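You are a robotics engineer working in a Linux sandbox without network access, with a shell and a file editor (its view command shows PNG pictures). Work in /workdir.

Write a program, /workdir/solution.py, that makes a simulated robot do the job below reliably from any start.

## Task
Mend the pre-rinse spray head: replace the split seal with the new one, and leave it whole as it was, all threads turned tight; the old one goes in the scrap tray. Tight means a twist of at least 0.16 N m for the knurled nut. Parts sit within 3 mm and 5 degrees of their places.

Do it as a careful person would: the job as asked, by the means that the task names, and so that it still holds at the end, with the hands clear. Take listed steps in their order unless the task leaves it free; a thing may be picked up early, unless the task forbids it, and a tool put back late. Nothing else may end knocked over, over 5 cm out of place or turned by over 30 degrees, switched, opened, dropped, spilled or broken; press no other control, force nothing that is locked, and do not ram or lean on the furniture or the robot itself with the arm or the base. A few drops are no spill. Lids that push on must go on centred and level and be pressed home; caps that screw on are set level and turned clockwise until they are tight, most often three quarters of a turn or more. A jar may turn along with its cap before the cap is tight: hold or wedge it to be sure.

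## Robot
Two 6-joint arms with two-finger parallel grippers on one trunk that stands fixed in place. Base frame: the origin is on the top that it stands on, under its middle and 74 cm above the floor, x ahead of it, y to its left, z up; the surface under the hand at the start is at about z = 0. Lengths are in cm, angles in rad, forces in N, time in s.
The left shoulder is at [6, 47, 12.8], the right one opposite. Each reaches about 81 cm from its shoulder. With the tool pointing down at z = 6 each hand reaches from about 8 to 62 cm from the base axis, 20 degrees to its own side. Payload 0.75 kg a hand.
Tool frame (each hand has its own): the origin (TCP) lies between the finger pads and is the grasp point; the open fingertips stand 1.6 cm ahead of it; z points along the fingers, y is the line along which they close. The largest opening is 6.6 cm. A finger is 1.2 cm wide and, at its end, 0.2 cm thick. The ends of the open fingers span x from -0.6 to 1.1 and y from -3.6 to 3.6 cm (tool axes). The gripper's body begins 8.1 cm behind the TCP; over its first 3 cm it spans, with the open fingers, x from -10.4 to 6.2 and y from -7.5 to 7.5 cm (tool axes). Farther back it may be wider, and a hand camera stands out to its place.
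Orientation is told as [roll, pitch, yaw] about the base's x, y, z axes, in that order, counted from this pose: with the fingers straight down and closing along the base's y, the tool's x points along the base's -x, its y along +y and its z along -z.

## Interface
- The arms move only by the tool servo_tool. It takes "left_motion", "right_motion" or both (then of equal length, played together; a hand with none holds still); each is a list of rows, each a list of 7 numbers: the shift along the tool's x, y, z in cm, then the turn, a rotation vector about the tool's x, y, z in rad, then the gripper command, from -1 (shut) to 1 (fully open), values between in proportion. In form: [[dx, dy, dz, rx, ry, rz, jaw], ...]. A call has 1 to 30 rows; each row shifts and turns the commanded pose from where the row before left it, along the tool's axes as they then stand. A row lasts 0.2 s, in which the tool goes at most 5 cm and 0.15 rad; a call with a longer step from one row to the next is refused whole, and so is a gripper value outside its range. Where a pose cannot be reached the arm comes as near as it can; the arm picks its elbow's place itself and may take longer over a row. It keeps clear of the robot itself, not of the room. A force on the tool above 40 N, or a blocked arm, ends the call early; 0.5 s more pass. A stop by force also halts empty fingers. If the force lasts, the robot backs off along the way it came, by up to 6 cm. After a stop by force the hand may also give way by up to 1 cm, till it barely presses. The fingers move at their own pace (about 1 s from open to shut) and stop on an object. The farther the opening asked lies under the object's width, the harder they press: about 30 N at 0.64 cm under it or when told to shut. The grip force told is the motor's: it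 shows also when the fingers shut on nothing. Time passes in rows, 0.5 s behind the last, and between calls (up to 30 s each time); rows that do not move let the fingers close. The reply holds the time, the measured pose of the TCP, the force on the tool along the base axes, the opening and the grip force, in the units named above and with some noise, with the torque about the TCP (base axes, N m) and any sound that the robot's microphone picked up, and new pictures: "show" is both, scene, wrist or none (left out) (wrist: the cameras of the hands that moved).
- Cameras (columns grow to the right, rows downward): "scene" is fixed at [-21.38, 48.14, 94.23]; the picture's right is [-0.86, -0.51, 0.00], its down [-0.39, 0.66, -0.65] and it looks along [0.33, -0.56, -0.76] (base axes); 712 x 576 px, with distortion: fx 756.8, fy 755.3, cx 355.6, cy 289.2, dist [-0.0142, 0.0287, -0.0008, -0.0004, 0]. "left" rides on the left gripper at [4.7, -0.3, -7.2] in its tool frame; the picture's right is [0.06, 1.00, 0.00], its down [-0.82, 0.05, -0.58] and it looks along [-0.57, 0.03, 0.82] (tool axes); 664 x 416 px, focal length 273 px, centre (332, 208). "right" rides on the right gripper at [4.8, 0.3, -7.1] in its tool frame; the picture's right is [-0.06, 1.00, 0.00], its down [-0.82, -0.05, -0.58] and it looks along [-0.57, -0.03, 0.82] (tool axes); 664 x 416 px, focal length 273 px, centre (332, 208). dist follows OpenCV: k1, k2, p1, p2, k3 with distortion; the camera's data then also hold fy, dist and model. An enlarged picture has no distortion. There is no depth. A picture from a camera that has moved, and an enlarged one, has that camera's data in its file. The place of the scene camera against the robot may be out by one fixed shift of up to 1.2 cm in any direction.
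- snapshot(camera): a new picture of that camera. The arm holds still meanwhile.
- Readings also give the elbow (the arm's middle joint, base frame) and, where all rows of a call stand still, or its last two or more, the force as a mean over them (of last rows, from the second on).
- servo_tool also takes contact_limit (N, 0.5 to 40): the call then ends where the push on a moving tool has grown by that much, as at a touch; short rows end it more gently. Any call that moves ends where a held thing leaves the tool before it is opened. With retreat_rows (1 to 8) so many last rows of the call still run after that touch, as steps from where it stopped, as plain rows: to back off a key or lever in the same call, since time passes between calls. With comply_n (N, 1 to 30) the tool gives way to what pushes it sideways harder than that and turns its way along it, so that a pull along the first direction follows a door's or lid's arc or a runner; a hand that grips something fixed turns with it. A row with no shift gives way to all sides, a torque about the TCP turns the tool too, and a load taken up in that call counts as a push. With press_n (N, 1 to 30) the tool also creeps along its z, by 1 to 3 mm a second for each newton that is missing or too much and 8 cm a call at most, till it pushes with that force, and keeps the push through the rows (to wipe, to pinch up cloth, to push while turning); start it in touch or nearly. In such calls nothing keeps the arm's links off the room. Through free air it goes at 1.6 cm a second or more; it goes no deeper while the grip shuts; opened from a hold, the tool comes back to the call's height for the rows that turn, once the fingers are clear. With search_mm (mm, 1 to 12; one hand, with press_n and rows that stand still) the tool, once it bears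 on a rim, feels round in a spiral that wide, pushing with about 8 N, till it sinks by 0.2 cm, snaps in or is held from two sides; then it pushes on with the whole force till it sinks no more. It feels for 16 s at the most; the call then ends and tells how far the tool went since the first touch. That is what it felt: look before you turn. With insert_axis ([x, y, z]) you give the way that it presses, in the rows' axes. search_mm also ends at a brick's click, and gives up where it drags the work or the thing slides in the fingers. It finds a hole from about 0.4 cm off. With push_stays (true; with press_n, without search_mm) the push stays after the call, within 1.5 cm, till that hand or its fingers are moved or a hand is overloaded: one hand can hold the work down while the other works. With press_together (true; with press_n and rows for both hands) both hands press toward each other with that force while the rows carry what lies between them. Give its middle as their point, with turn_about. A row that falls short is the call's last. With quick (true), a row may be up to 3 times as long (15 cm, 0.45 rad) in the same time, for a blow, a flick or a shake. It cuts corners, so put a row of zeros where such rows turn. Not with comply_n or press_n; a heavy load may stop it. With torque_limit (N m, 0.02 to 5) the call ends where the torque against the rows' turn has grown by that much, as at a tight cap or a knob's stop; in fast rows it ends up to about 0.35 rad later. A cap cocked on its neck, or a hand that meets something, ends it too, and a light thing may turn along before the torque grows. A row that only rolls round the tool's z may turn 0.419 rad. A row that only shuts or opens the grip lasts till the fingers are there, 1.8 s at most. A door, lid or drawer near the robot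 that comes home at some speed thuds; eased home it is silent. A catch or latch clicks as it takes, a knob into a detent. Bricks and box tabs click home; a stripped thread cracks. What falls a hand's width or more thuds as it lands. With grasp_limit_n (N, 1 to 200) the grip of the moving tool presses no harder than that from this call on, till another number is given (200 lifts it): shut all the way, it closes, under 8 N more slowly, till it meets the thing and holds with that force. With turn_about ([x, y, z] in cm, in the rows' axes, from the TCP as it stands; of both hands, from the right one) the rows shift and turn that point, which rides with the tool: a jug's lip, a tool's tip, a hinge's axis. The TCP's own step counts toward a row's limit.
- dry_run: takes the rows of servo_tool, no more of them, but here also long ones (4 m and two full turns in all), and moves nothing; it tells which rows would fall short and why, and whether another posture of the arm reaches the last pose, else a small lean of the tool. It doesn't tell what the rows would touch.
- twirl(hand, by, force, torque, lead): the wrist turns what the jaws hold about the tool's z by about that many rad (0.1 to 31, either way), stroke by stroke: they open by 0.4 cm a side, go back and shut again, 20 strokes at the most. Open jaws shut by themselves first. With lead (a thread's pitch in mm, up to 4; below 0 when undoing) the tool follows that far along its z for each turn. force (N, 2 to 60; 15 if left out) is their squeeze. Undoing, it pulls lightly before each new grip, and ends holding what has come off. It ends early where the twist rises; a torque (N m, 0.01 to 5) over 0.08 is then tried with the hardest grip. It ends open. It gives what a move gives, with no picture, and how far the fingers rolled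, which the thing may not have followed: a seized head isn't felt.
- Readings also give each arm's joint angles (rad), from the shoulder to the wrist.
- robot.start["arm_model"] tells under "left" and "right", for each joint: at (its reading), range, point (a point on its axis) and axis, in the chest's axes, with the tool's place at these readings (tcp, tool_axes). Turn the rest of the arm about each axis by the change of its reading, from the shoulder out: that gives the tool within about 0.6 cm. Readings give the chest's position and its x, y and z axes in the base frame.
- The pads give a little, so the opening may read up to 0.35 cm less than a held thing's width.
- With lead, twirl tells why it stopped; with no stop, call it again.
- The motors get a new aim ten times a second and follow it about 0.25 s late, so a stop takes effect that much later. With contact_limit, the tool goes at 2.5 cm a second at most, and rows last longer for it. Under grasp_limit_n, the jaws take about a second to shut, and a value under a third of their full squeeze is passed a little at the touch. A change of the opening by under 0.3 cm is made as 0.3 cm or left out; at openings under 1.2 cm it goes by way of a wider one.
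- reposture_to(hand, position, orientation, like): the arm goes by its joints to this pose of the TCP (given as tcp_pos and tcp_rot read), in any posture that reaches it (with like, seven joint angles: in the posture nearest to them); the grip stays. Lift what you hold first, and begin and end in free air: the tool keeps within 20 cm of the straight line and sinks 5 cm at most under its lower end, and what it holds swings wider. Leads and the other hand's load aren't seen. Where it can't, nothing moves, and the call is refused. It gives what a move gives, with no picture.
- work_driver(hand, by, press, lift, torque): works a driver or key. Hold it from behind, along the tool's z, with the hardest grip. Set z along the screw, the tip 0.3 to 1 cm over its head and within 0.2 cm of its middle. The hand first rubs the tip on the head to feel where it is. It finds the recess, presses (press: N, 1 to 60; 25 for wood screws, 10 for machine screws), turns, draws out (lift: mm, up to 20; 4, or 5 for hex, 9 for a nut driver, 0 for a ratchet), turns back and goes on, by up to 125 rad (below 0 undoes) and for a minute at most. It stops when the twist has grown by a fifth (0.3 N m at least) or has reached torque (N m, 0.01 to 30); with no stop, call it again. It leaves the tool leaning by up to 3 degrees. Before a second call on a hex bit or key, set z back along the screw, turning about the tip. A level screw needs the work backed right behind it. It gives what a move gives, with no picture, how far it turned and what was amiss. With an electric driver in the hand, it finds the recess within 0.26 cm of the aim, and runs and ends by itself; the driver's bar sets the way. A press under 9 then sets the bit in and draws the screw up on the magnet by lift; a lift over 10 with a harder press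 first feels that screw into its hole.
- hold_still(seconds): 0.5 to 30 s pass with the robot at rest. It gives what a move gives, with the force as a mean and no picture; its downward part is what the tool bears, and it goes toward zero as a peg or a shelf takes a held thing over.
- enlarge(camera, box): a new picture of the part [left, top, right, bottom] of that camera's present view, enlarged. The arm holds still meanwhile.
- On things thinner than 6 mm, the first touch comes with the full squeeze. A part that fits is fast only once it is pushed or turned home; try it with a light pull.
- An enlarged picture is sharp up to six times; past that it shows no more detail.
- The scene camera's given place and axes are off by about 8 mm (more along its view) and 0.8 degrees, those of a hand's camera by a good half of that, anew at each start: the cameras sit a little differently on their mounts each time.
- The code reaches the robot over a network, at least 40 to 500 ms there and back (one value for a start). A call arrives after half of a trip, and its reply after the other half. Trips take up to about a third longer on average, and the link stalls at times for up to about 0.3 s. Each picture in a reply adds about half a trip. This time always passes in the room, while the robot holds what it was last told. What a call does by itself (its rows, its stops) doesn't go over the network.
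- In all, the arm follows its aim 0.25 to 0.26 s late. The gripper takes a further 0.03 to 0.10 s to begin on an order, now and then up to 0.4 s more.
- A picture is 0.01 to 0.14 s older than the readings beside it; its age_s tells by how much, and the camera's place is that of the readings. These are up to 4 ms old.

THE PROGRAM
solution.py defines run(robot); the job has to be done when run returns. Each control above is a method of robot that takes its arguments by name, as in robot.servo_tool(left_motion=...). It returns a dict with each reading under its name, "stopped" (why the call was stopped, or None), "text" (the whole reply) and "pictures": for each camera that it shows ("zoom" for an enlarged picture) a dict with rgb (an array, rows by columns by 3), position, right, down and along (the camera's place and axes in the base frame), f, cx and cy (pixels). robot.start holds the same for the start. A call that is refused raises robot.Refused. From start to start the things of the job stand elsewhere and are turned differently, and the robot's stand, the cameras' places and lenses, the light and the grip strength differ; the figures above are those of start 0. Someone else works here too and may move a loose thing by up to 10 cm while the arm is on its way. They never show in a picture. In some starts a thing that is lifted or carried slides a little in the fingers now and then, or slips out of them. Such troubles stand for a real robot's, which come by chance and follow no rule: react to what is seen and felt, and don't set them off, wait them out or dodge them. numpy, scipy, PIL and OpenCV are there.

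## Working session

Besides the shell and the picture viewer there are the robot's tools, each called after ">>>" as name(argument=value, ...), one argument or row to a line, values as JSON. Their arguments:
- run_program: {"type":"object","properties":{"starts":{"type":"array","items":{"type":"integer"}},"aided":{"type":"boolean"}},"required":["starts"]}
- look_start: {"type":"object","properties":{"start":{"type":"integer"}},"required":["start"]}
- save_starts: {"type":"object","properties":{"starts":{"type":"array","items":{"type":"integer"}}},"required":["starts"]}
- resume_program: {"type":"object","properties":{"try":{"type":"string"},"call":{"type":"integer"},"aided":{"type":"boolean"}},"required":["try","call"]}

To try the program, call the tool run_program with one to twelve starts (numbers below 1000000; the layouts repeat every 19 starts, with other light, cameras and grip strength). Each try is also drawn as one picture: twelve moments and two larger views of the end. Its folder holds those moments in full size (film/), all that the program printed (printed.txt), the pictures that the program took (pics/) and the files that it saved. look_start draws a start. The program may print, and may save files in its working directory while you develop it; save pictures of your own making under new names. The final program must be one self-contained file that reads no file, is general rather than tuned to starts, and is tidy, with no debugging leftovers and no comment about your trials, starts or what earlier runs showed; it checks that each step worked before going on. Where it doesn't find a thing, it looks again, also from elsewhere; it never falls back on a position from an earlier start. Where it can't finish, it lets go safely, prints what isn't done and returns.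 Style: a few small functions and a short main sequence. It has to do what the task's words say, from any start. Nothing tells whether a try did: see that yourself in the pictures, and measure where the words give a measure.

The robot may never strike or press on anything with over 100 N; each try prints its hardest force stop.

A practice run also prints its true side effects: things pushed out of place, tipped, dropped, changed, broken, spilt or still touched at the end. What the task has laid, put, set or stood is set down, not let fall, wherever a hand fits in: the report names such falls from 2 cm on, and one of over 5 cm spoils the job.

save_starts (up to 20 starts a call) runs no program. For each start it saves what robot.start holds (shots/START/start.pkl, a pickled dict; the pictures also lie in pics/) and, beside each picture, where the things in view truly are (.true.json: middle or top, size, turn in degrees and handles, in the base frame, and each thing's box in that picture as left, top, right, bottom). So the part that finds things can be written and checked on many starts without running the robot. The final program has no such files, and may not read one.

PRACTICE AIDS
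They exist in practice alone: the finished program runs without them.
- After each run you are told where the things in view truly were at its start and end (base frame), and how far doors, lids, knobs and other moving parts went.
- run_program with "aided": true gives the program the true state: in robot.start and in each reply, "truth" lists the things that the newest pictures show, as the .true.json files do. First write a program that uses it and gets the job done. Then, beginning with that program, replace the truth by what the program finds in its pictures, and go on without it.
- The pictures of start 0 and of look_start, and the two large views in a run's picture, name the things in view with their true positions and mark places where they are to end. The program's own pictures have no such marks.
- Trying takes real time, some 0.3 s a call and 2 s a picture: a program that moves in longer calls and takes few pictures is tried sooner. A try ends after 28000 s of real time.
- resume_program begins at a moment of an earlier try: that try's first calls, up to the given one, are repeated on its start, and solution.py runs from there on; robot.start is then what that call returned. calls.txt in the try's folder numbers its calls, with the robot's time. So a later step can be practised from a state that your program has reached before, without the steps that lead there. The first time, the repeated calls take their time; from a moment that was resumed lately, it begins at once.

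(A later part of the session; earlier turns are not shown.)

View /workdir/dev/sheet0.png

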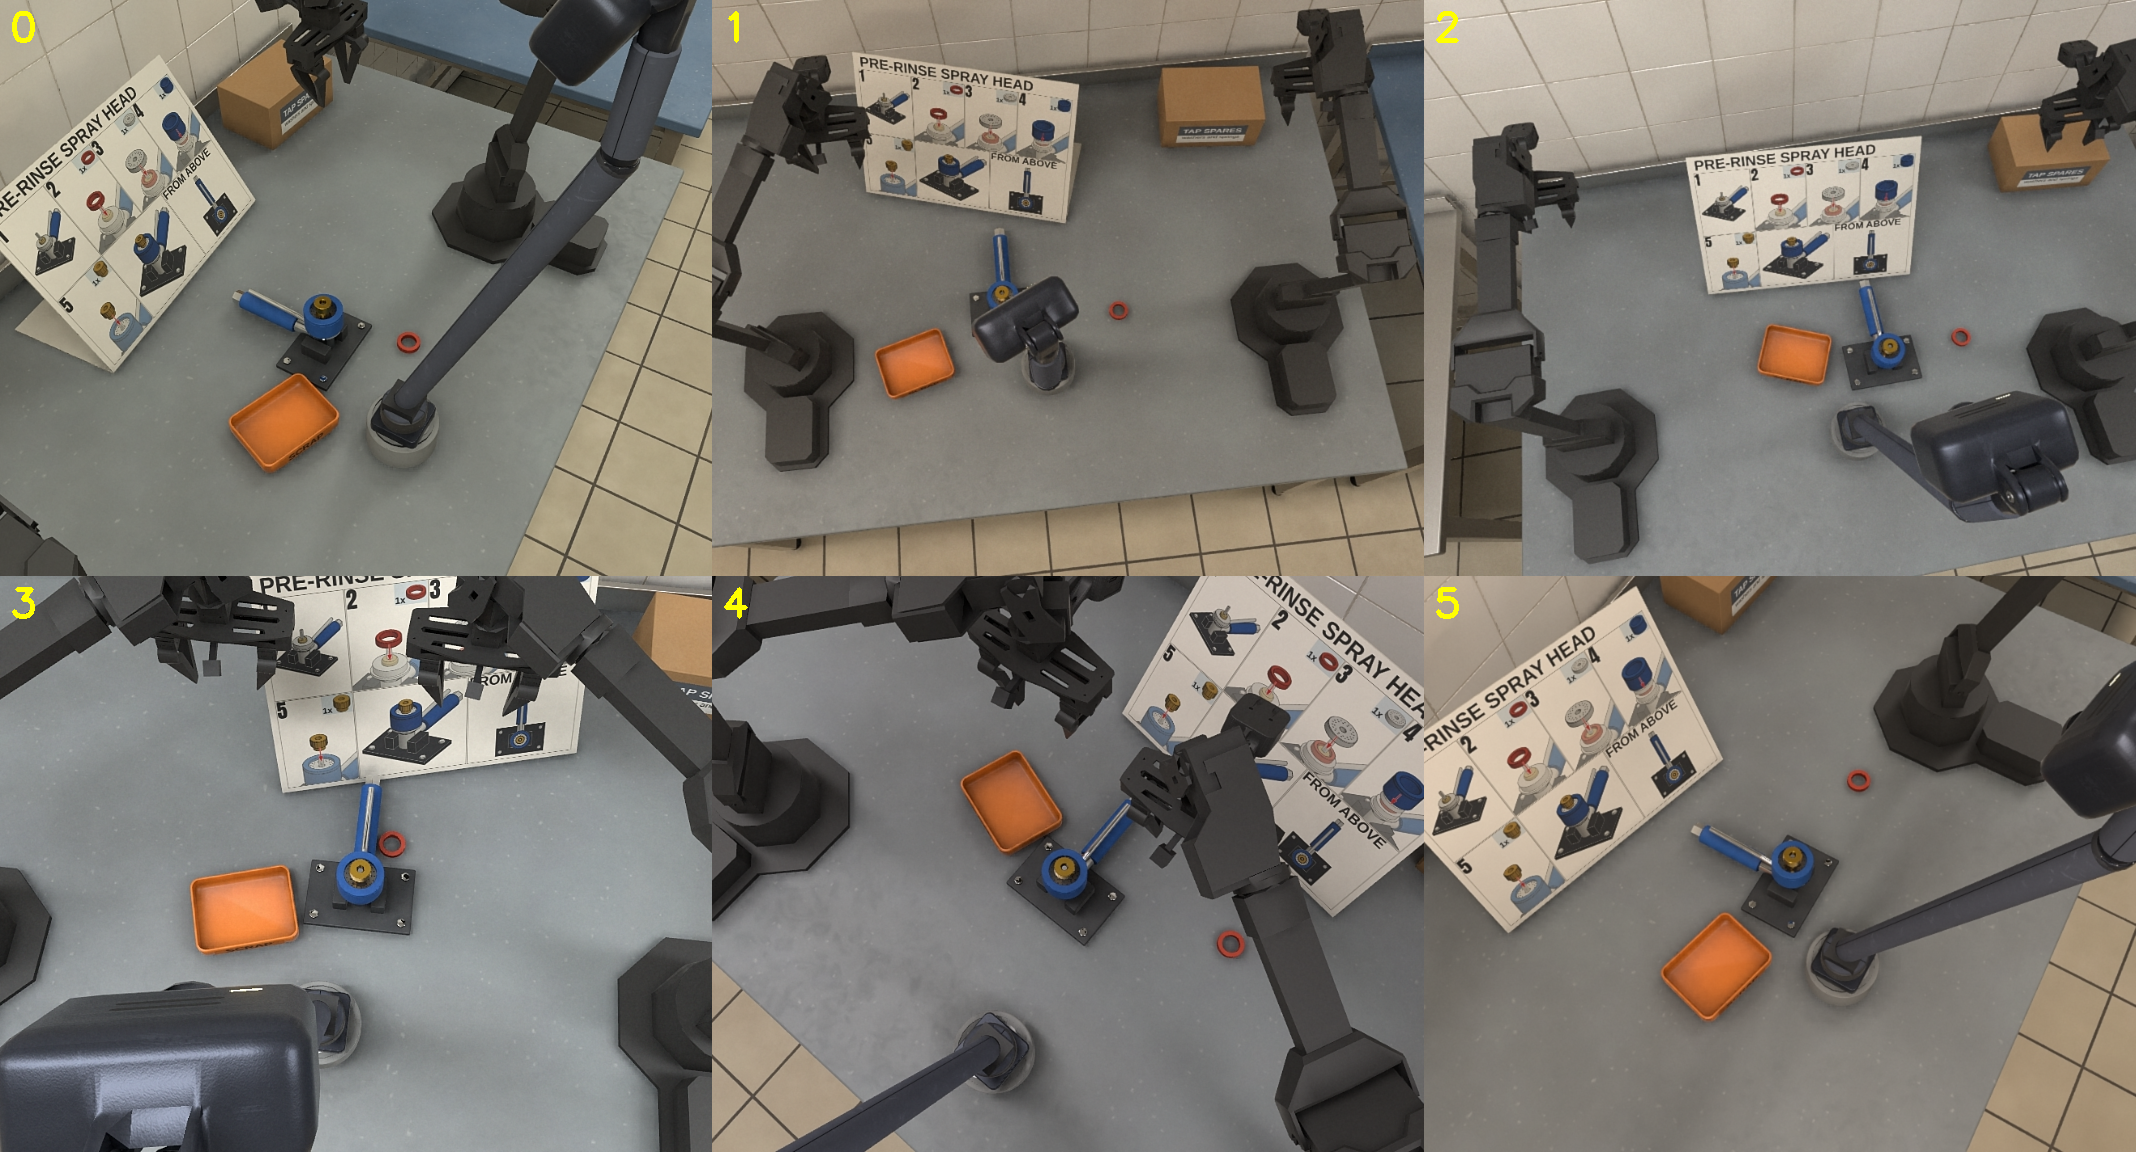

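View /workdir/dev/sheet1.png

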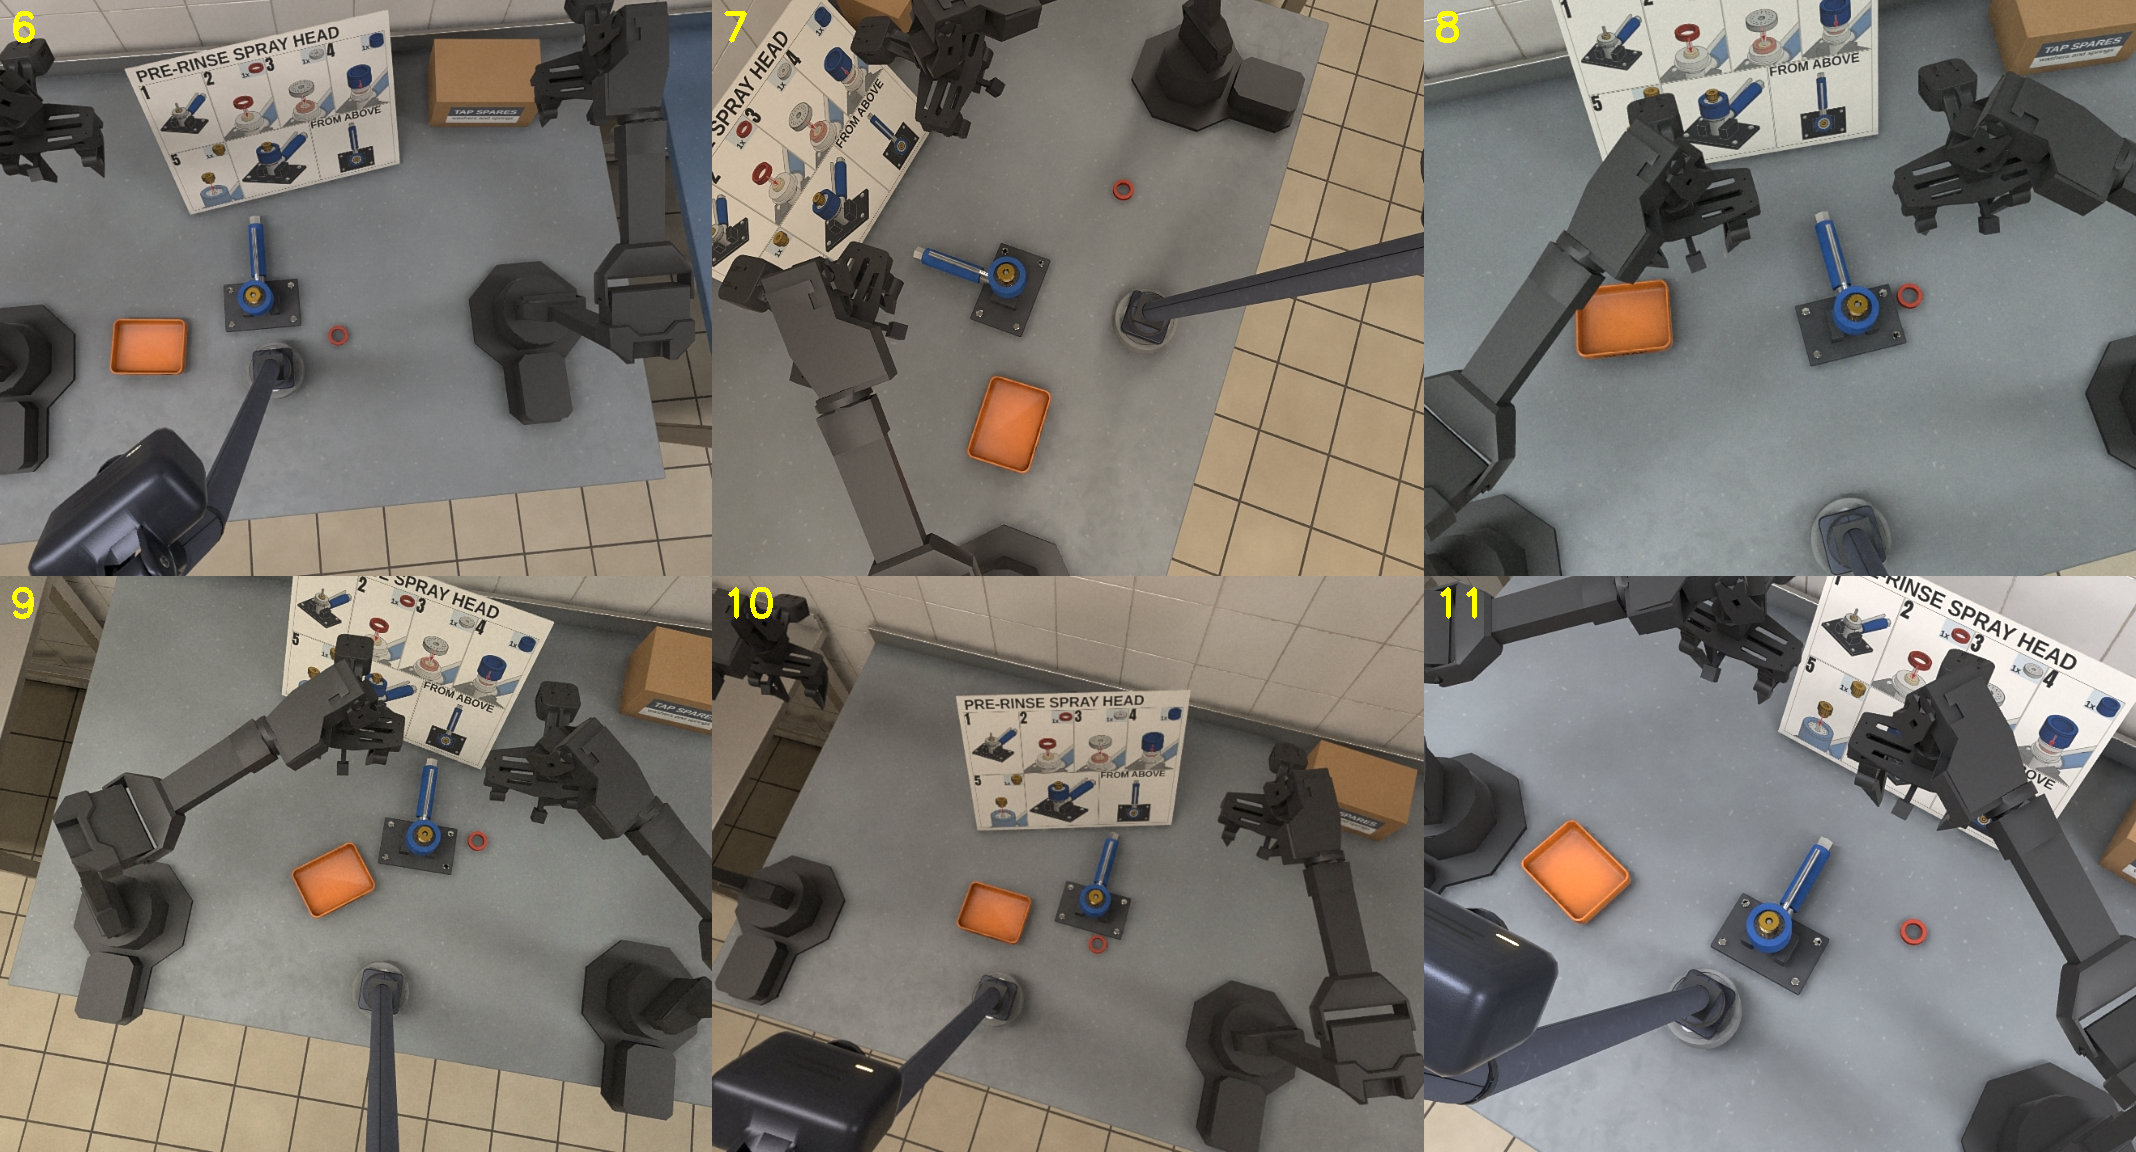

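View /workdir/dev/sheet2.png

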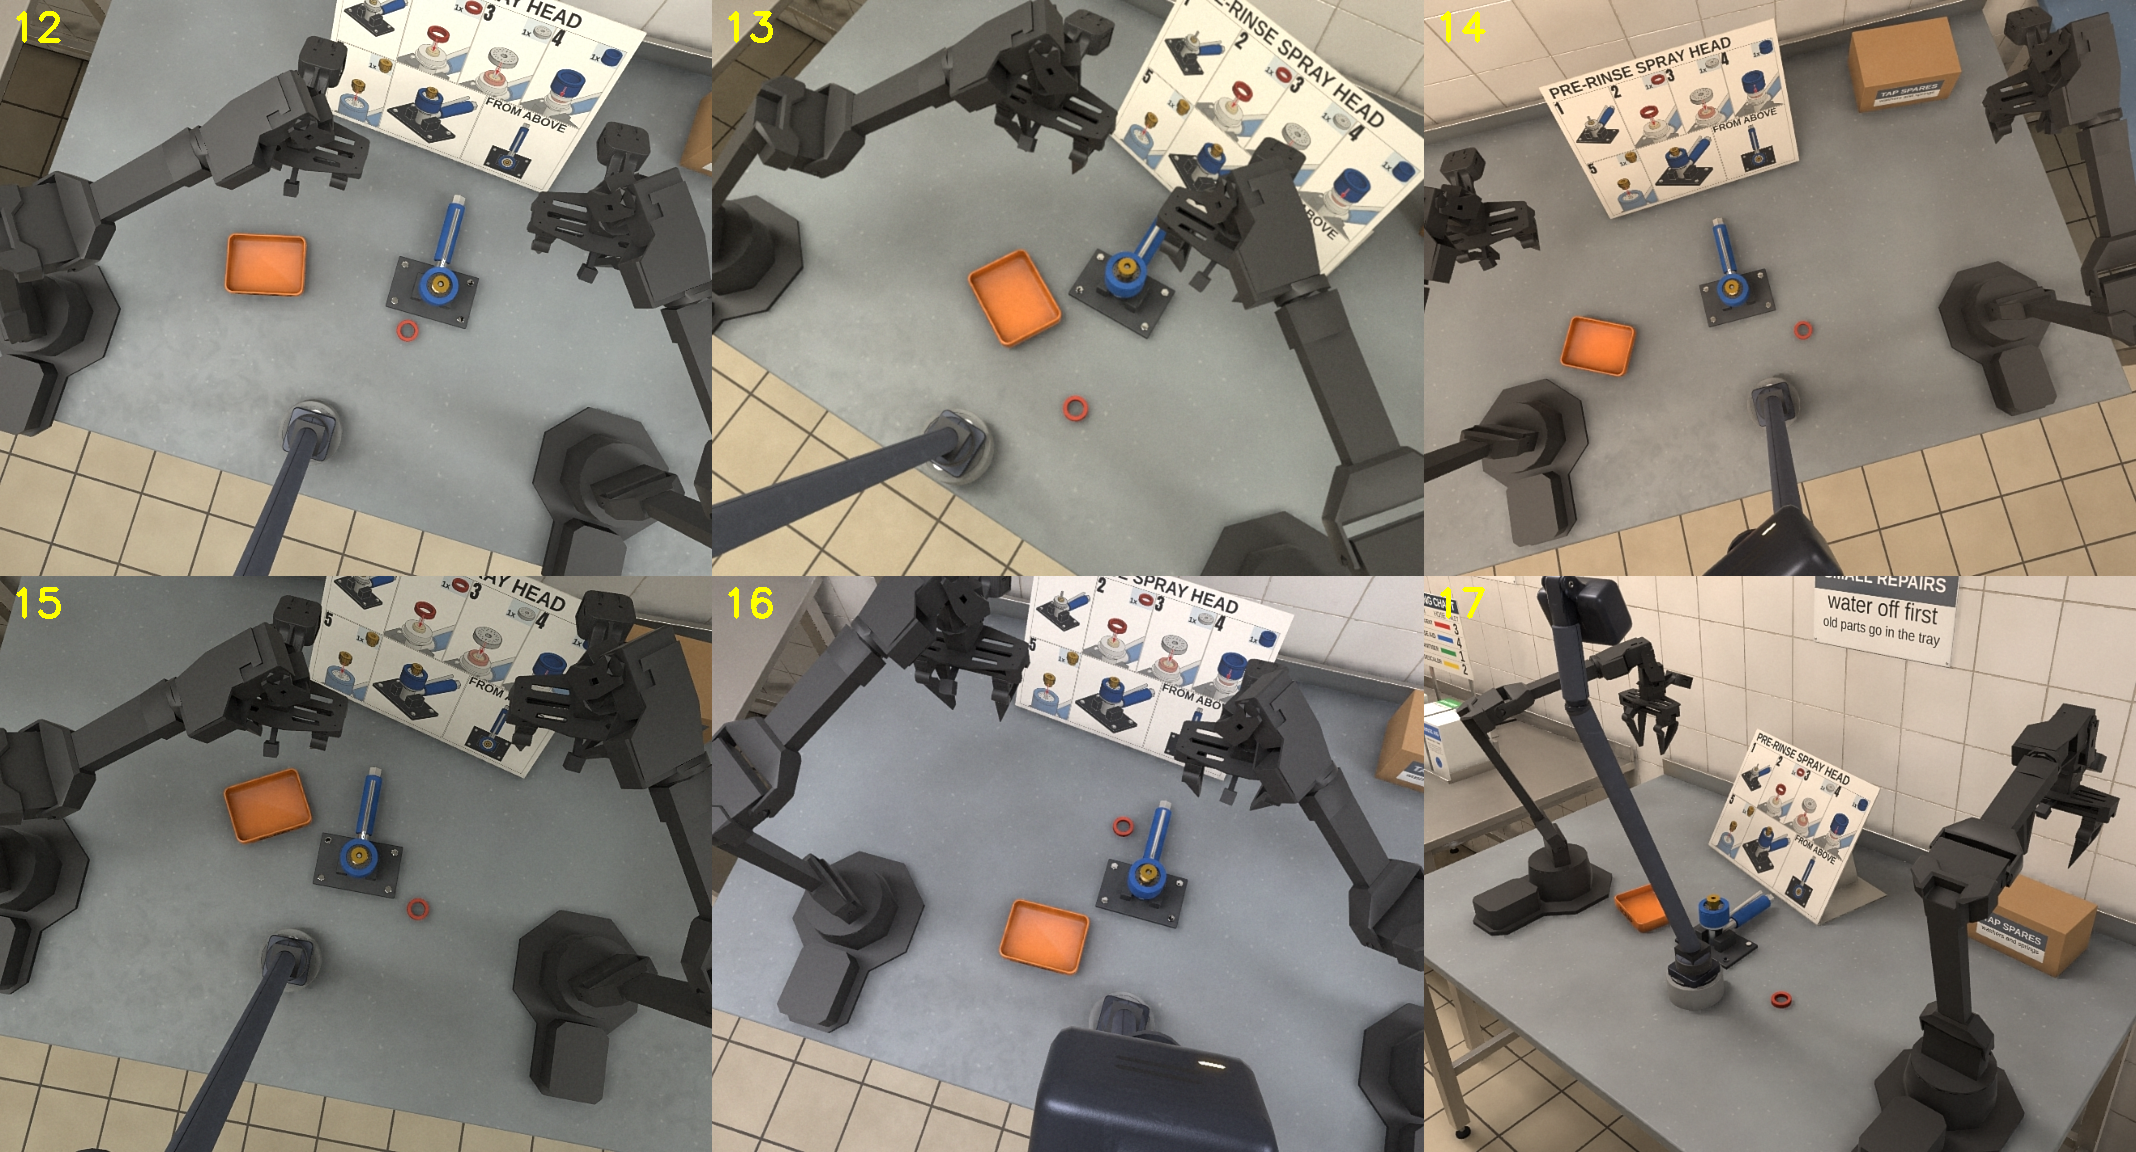

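```bash
cd /workdir; cat > solution.py <<'E'
import numpy as np, cv2
def run(robot):
    print(robot.start.get('truth'))
    print([m for m in dir(robot) if not m.startswith('_')])
    for i,b in enumerate([[255,130,505,300],[265,165,385,235],[380,145,500,225],[275,225,395,295],[420,300,510,390]]):
        r=robot.enlarge(camera='scene',box=b)
        p=r['pictures']['zoom']
        print(r['text'],{k:(v if k!='rgb' else v.shape) for k,v in p.items()})
E
```

```text
(no output)
```

>>> run_program(
  starts=[2],
  aided=true,
)

```text
start 2: the program ran to its end; ended at 2 s after 5 calls; force stops 0; side effects: none; picture: runs/003_start2/film.png
truly, at the start (base frame, cm): new seal middle [14.7, -24.7, 0.5], turned 139.0 degrees; spray face middle [12.5, -8.0, 8.4], turned -90.0 degrees; bumper ring middle [12.5, -8.0, 7.7], turned -90.0 degrees; knurled nut middle [12.5, -8.0, 9.9], turned -90.0 degrees; spray scrap top [16.7, 8.6, 0.4], turned -112.0 degrees; tap spares box middle [51.5, -54.0, 5.0], turned -95.0 degrees
truly, at the end (base frame, cm): new seal middle [14.7, -24.7, 0.5], turned 139.0 degrees; spray face middle [12.5, -8.0, 8.4], turned -90.0 degrees; bumper ring middle [12.5, -8.0, 7.7], turned -90.0 degrees; knurled nut middle [12.5, -8.0, 9.9], turned -90.0 degrees; spray scrap top [16.7, 8.6, 0.4], turned -112.0 degrees; tap spares box middle [51.5, -54.0, 5.0], turned -95.0 degrees
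[{'name': 'new seal', 'centre': [14.7, -24.7, 0.5], 'size': [3.6, 3.6, 0.9], 'yaw': 139.0, 'tilt': 0, 'foot_top_z': [0.0, 0.9]}, {'name': 'spray face', 'centre': [12.5, -8.0, 8.4], 'size': [4.7, 4.7, 1.0], 'yaw': -90.0, 'tilt': 0, 'foot_top_z': [7.9, 8.9]}, {'name': 'bumper ring', 'centre': [12.5, -8.0, 7.7], 'size': [5.8, 5.8, 3.4], 'yaw': -90.0, 'tilt': 0, 'foot_top_z': [6.0, 9.4]}, {'name': 'knurled nut', 'centre': [12.5, -8.0, 9.9], 'size': [2.5, 2.5, 2.1], 'yaw': -90.0, 'tilt': 0, 'foot_top_z': [8.9, 11.0]}, {'name': 'spray scrap', 'top': [16.7, 8.6, 0.4], 'size': [12.4, 9.4], 'yaw': -112.0}, {'name': 'tap spares box', 'centre': [51.5, -54.0, 5.0], 'size': [20.0, 13.0, 10.0], 'yaw': -95.0, 'tilt': 0, 'foot_top_z': [0.0, 10.0]}]
['Refused', 'start']
2.84 times; it has an f, cx and cy of its own {'position': array([-16.03,  16.01, 110.38]), 'right': array([-0.1912, -0.9816,  0.    ]), 'down': array([-0.8994,  0.1752, -0.4004]), 'along': array([ 0.393 , -0.0766, -0.9163]), 'f': 1671.0, 'cx': 286.2, 'cy': 500.1, 'age_s': 0.115, 'rgb': (577, 712, 3)}
5.93 times; it has an f, cx and cy of its own {'position': array([-16.03,  16.01, 110.38]), 'right': array([-0.1912, -0.9816,  0.    ]), 'down': array([-0.8994,  0.1752, -0.4004]), 'along': array([ 0.393 , -0.0766, -0.9163]), 'f': 3484.1, 'cx': 537.3, 'cy': 818.9, 'age_s': 0.114, 'rgb': (577, 712, 3)}
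5.92 times; it has an f, cx and cy of its own {'position': array([-16.03,  16.01, 110.38]), 'right': array([-0.1912, -0.9816,  0.    ]), 'down': array([-0.8994,  0.1752, -0.4004]), 'along': array([ 0.393 , -0.0766, -0.9163]), 'f': 3479.4, 'cx': -144.7, 'cy': 907.4, 'age_s': 0.112, 'rgb': (577, 712, 3)}
5.93 times; it has an f, cx and cy of its own {'position': array([-16.03,  16.01, 110.38]), 'right': array([-0.1912, -0.9816,  0.    ]), 'down': array([-0.8994,  0.1752, -0.4004]), 'along': array([ 0.393 , -0.0766, -0.9163]), 'f': 3484.1, 'cx': 478.1, 'cy': 462.0, 'age_s': 0.121, 'rgb': (577, 712, 3)}
6.39 times; it has an f, cx and cy of its own {'position': array([-16.03,  16.01, 110.38]), 'right': array([-0.1912, -0.9816,  0.    ]), 'down': array([-0.8994,  0.1752, -0.4004]), 'along': array([ 0.393 , -0.0766, -0.9163]), 'f': 3753.1, 'cx': -344.0, 'cy': -69.5, 'age_s': 0.129, 'rgb': (577, 712, 3)}
```

```bash
cd /workdir; ls runs/003_start2 runs/003_start2/pics; cat runs/003_start2/calls.txt; python3 -c "
import cv2,glob,numpy as np
f=sorted(glob.glob('runs/003_start2/pics/*zoom*.png'));print(f)
i=[cv2.imread(x) for x in f]
cv2.imwrite('dev/t.png',np.vstack([np.hstack(i[1:3]),np.hstack(i[3:5])]))
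"
```

```text
runs/003_start2:
calls.txt
film
film.png
pics
printed.txt
solution.py

runs/003_start2/pics:
000_left.json
000_left.png
000_right.json
000_right.png
000_scene.json
000_scene.png
001_zoom.json
001_zoom.png
002_zoom.json
002_zoom.png
003_zoom.json
003_zoom.png
004_zoom.json
004_zoom.png
005_zoom.json
005_zoom.png
1 0.2 s enlarge
2 0.6 s enlarge
3 1.0 s enlarge
4 1.5 s enlarge
5 1.9 s enlarge
['runs/003_start2/pics/001_zoom.png', 'runs/003_start2/pics/002_zoom.png', 'runs/003_start2/pics/003_zoom.png', 'runs/003_start2/pics/004_zoom.png', 'runs/003_start2/pics/005_zoom.png']
```

View /workdir/dev/t.png

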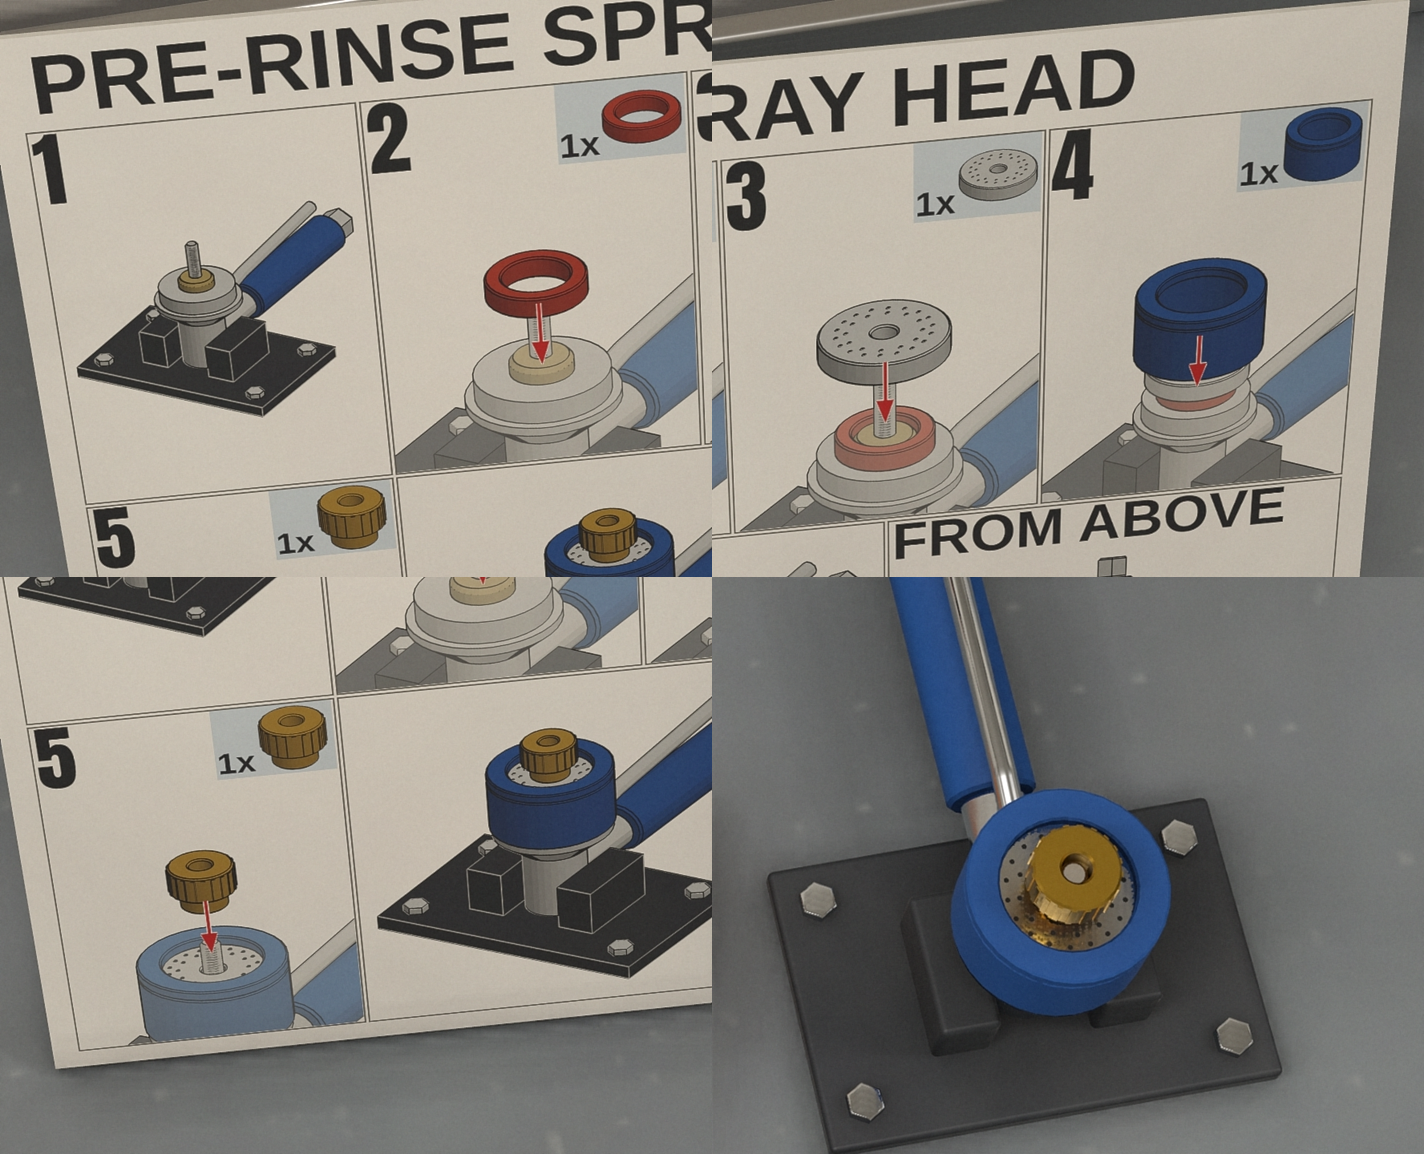

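```bash
cd /workdir; cat > dev/lib0.py <<'E'
import numpy as np, cv2, pickle
from scipy.spatial.transform import Rotation as Rot
np.set_printoptions(precision=3,suppress=True,linewidth=160)
R0=np.diag([-1.,1,-1])
def pose(r,h):
    return np.array(r[h+'_tcp_pos'],float), Rot.from_euler('xyz',r[h+'_tcp_rot']).as_matrix()@R0
def down(yaw,roll=0,pitch=0): return Rot.from_euler('xyz',[roll,pitch,yaw]).as_matrix()@R0
def rows(p,R,p1,R1,jaw,step=3.0,rs=0.12):
    rv=Rot.from_matrix(R.T@R1).as_rotvec()
    n=int(max(1,np.ceil(np.linalg.norm(p1-p)/step),np.ceil(np.linalg.norm(rv)/rs)))
    out=[]
    for i in range(n):
        Ri=R@Rot.from_rotvec(rv*i/n).as_matrix()
        out.append([*map(float,Ri.T@(p1-p)/n),*map(float,rv/n),float(jaw)])
    return out
def thing(r,name):
    for t in r.get('truth') or []:
        if t['name']==name: return t
class Arm:
    def __init__(s,robot,h):
        s.robot=robot;s.h=h;s.r=robot.start;s.p,s.R=pose(s.r,h);s.jaw=1
    def call(s,rw,**k):
        s.r=s.robot.servo_tool(**{s.h+'_motion':rw},**k);return s.r
    def go(s,p,R=None,jaw=None,step=3.0,**k):
        p=np.array(p,float);R=s.R if R is None else R
        if jaw is not None:s.jaw=jaw
        rw=rows(s.p,s.R,p,R,s.jaw,step)
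        for i in range(0,len(rw),30): s.call(rw[i:i+30],**k)
        s.p,s.R=p,R
        s.rep('go')
        return s.r
    def rep(s,tag):
        r=s.r;h=s.h;p,R=pose(r,h)
        print(tag,'t',r['clock'],'cmd',s.p,'meas-cmd',p-s.p,'rot',np.degrees(Rot.from_matrix(R@s.R.T).as_rotvec()),'F',r[h+'_force'],'T',r[h+'_wrist_torque'],'w',r[h+'_grip_width'],r[h+'_grasp_force'],r['stopped'])
E
cat dev/lib0.py > solution.py; cat >> solution.py <<'E'
def run(robot):
    c=np.array(thing(robot.start,'knurled nut')['centre'])
    a=Arm(robot,'right')
    log=[]
    def snap():
        r=robot.snapshot(camera='right'); log.append((a.r,r)); return r
    a.go([c[0]+5,c[1]-15,24],down(0))
    print(a.r['text'])
    a.go([c[0],c[1],22]); r=snap(); print(r['text'], r.keys())
    a.go([c[0],c[1],17]); snap()
    a.go([c[0],c[1],14]); snap()
    for i in range(3):
        a.call([[0,0,0,0,0,0,1]]); a.rep('still')
    for i in range(6):
        a.go(a.p+[0.1,0,0])
    for i in range(6):
        a.go(a.p+[-0.1,0,0])
    for i in range(6):
        a.go(a.p+[0,0.1,0])
    for i in range(6):
        a.go(a.p+[0,-0.1,0])
    for i in range(6):
        a.go(a.p+[0,0,0.1])
    for i in range(6):
        a.go(a.p+[0,0,-0.1])
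    a.go([c[0],c[1],15],down(np.pi/2)); snap()
    a.go(a.p,jaw=-1);a.go(a.p); snap()
    a.go(a.p,jaw=0);a.go(a.p); snap()
    r=robot.enlarge(camera='right',box=[232,100,432,250]);print(r['text'])
    robot.snapshot(camera='scene')
    pickle.dump(log,open('log.pkl','wb'))
E
```

```text
(no output)
```

>>> run_program(
  starts=[18],
  aided=true,
)

```text
start 18: the program ran to its end; ended at 50 s after 56 calls; force stops 0; side effects: none; picture: runs/004_start18/film.png
truly, at the start (base frame, cm): new seal middle [16.0, -20.8, 0.5], turned 78.0 degrees; spray face middle [22.5, -13.0, 8.4], turned -90.0 degrees; bumper ring middle [22.5, -13.0, 7.7], turned -90.0 degrees; knurled nut middle [22.5, -13.0, 9.9], turned -90.0 degrees; spray scrap top [20.6, 10.9, 0.4], turned -56.0 degrees; leaflet middle [62.2, -6.6, 13.3], turned -89.0 degrees
truly, at the end (base frame, cm): new seal middle [16.0, -20.8, 0.5], turned 78.0 degrees; spray face middle [22.5, -13.0, 8.4], turned -90.0 degrees; bumper ring middle [22.5, -13.0, 7.7], turned -90.0 degrees; knurled nut middle [22.5, -13.0, 9.9], turned -90.0 degrees; spray scrap top [20.6, 10.9, 0.4], turned -56.0 degrees; scrap tray middle [20.6, 10.9, 1.3], turned -56.0 degrees; leaflet middle [62.2, -6.6, 13.3], turned -89.0 degrees
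 [ 0.07  0.09 -0.33] rot [-0.688 -0.115 -0.001] F [0.6, 2.6, -0.8] T [0.16, -0.09, -0.04] w 6.6 0.1 None
go t 31.6 cmd [ 22.5 -13.   14.2] meas-cmd [ 0.05  0.06 -0.43] rot [-0.802  0.     0.   ] F [0.6, 0.0, -2.5] T [0.26, -0.12, -0.01] w 6.6 0.1 None
go t 32.5 cmd [ 22.5 -13.   14.3] meas-cmd [ 0.04  0.01 -0.51] rot [-0.917  0.115  0.001] F [0.1, 0.8, -3.3] T [0.26, -0.1, 0.0] w 6.6 0.0 None
go t 33.4 cmd [ 22.5 -13.   14.4] meas-cmd [ 0.   -0.08 -0.59] rot [-1.089  0.115  0.001] F [-2.1, -2.2, -4.3] T [0.24, -0.13, -0.04] w 6.6 0.0 None
go t 34.3 cmd [ 22.5 -13.   14.5] meas-cmd [ 0.   -0.08 -0.67] rot [-1.089  0.115  0.001] F [-1.8, -3.1, -5.0] T [0.22, -0.1, 0.01] w 6.6 0.0 None
go t 35.2 cmd [ 22.5 -13.   14.6] meas-cmd [-0.02 -0.08 -0.67] rot [-1.203  0.172  0.002] F [-1.9, -3.3, -6.3] T [0.25, -0.12, -0.01] w 6.6 0.1 None
go t 36.1 cmd [ 22.5 -13.   14.5] meas-cmd [-0.02 -0.07 -0.54] rot [-1.203  0.172  0.002] F [-0.9, -0.6, -4.5] T [0.11, -0.02, -0.02] w 6.6 0.1 None
go t 37.0 cmd [ 22.5 -13.   14.4] meas-cmd [-0.01 -0.06 -0.42] rot [-1.203  0.172  0.002] F [0.0, 0.4, -0.6] T [-0.25, 0.13, 0.01] w 6.6 0.1 None
go t 37.8 cmd [ 22.5 -13.   14.3] meas-cmd [ 0.03  0.   -0.32] rot [-0.974  0.115  0.001] F [2.2, 5.5, 1.5] T [-0.25, 0.12, -0.02] w 6.6 0.1 None
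go t 38.7 cmd [ 22.5 -13.   14.2] meas-cmd [ 0.05  0.04 -0.22] rot [-0.859  0.     0.   ] F [1.8, 4.5, 2.0] T [-0.24, 0.09, 0.0] w 6.6 0.1 None
go t 39.6 cmd [ 22.5 -13.   14.1] meas-cmd [ 0.08  0.04 -0.19] rot [-0.688  0.     0.   ] F [4.2, 7.4, 2.9] T [-0.24, 0.12, -0.01] w 6.6 0.0 None
go t 40.5 cmd [ 22.5 -13.   14. ] meas-cmd [ 0.09  0.05 -0.11] rot [-0.688 -0.115 -0.001] F [1.7, 6.8, 3.1] T [-0.23, 0.14, -0.04] w 6.6 0.0 None
go t 44.0 cmd [ 22.5 -13.   15. ] meas-cmd [ 0.02 -0.13 -0.89] rot [-1.317  0.176 -0.391] F [-0.8, -1.4, -6.5] T [0.26, -0.17, 0.0] w 6.6 0.0 None
go t 45.9 cmd [ 22.5 -13.   15. ] meas-cmd [ 0.06 -0.12 -0.76] rot [-1.318  0.116 -0.104] F [-0.4, -0.1, -3.8] T [0.02, -0.06, -0.03] w 0.0 24.1 None
go t 46.8 cmd [ 22.5 -13.   15. ] meas-cmd [ 0.07 -0.1  -0.74] rot [-1.203  0.116 -0.104] F [-0.2, -0.8, -3.9] T [0.02, -0.06, -0.02] w 0.0 24.1 None
go t 48.3 cmd [ 22.5 -13.   15. ] meas-cmd [ 0.12 -0.1  -0.7 ] rot [-1.203 -0.114 -0.102] F [1.2, 0.9, -3.8] T [0.13, -0.02, 0.0] w 3.3 0.1 None
go t 49.2 cmd [ 22.5 -13.   15. ] meas-cmd [ 0.12 -0.1  -0.68] rot [-1.203 -0.114 -0.102] F [1.6, 2.5, -1.8] T [-0.02, 0.1, 0.0] w 3.3 0.0 None
2.77 times; it has an f, cx and cy of its own
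```

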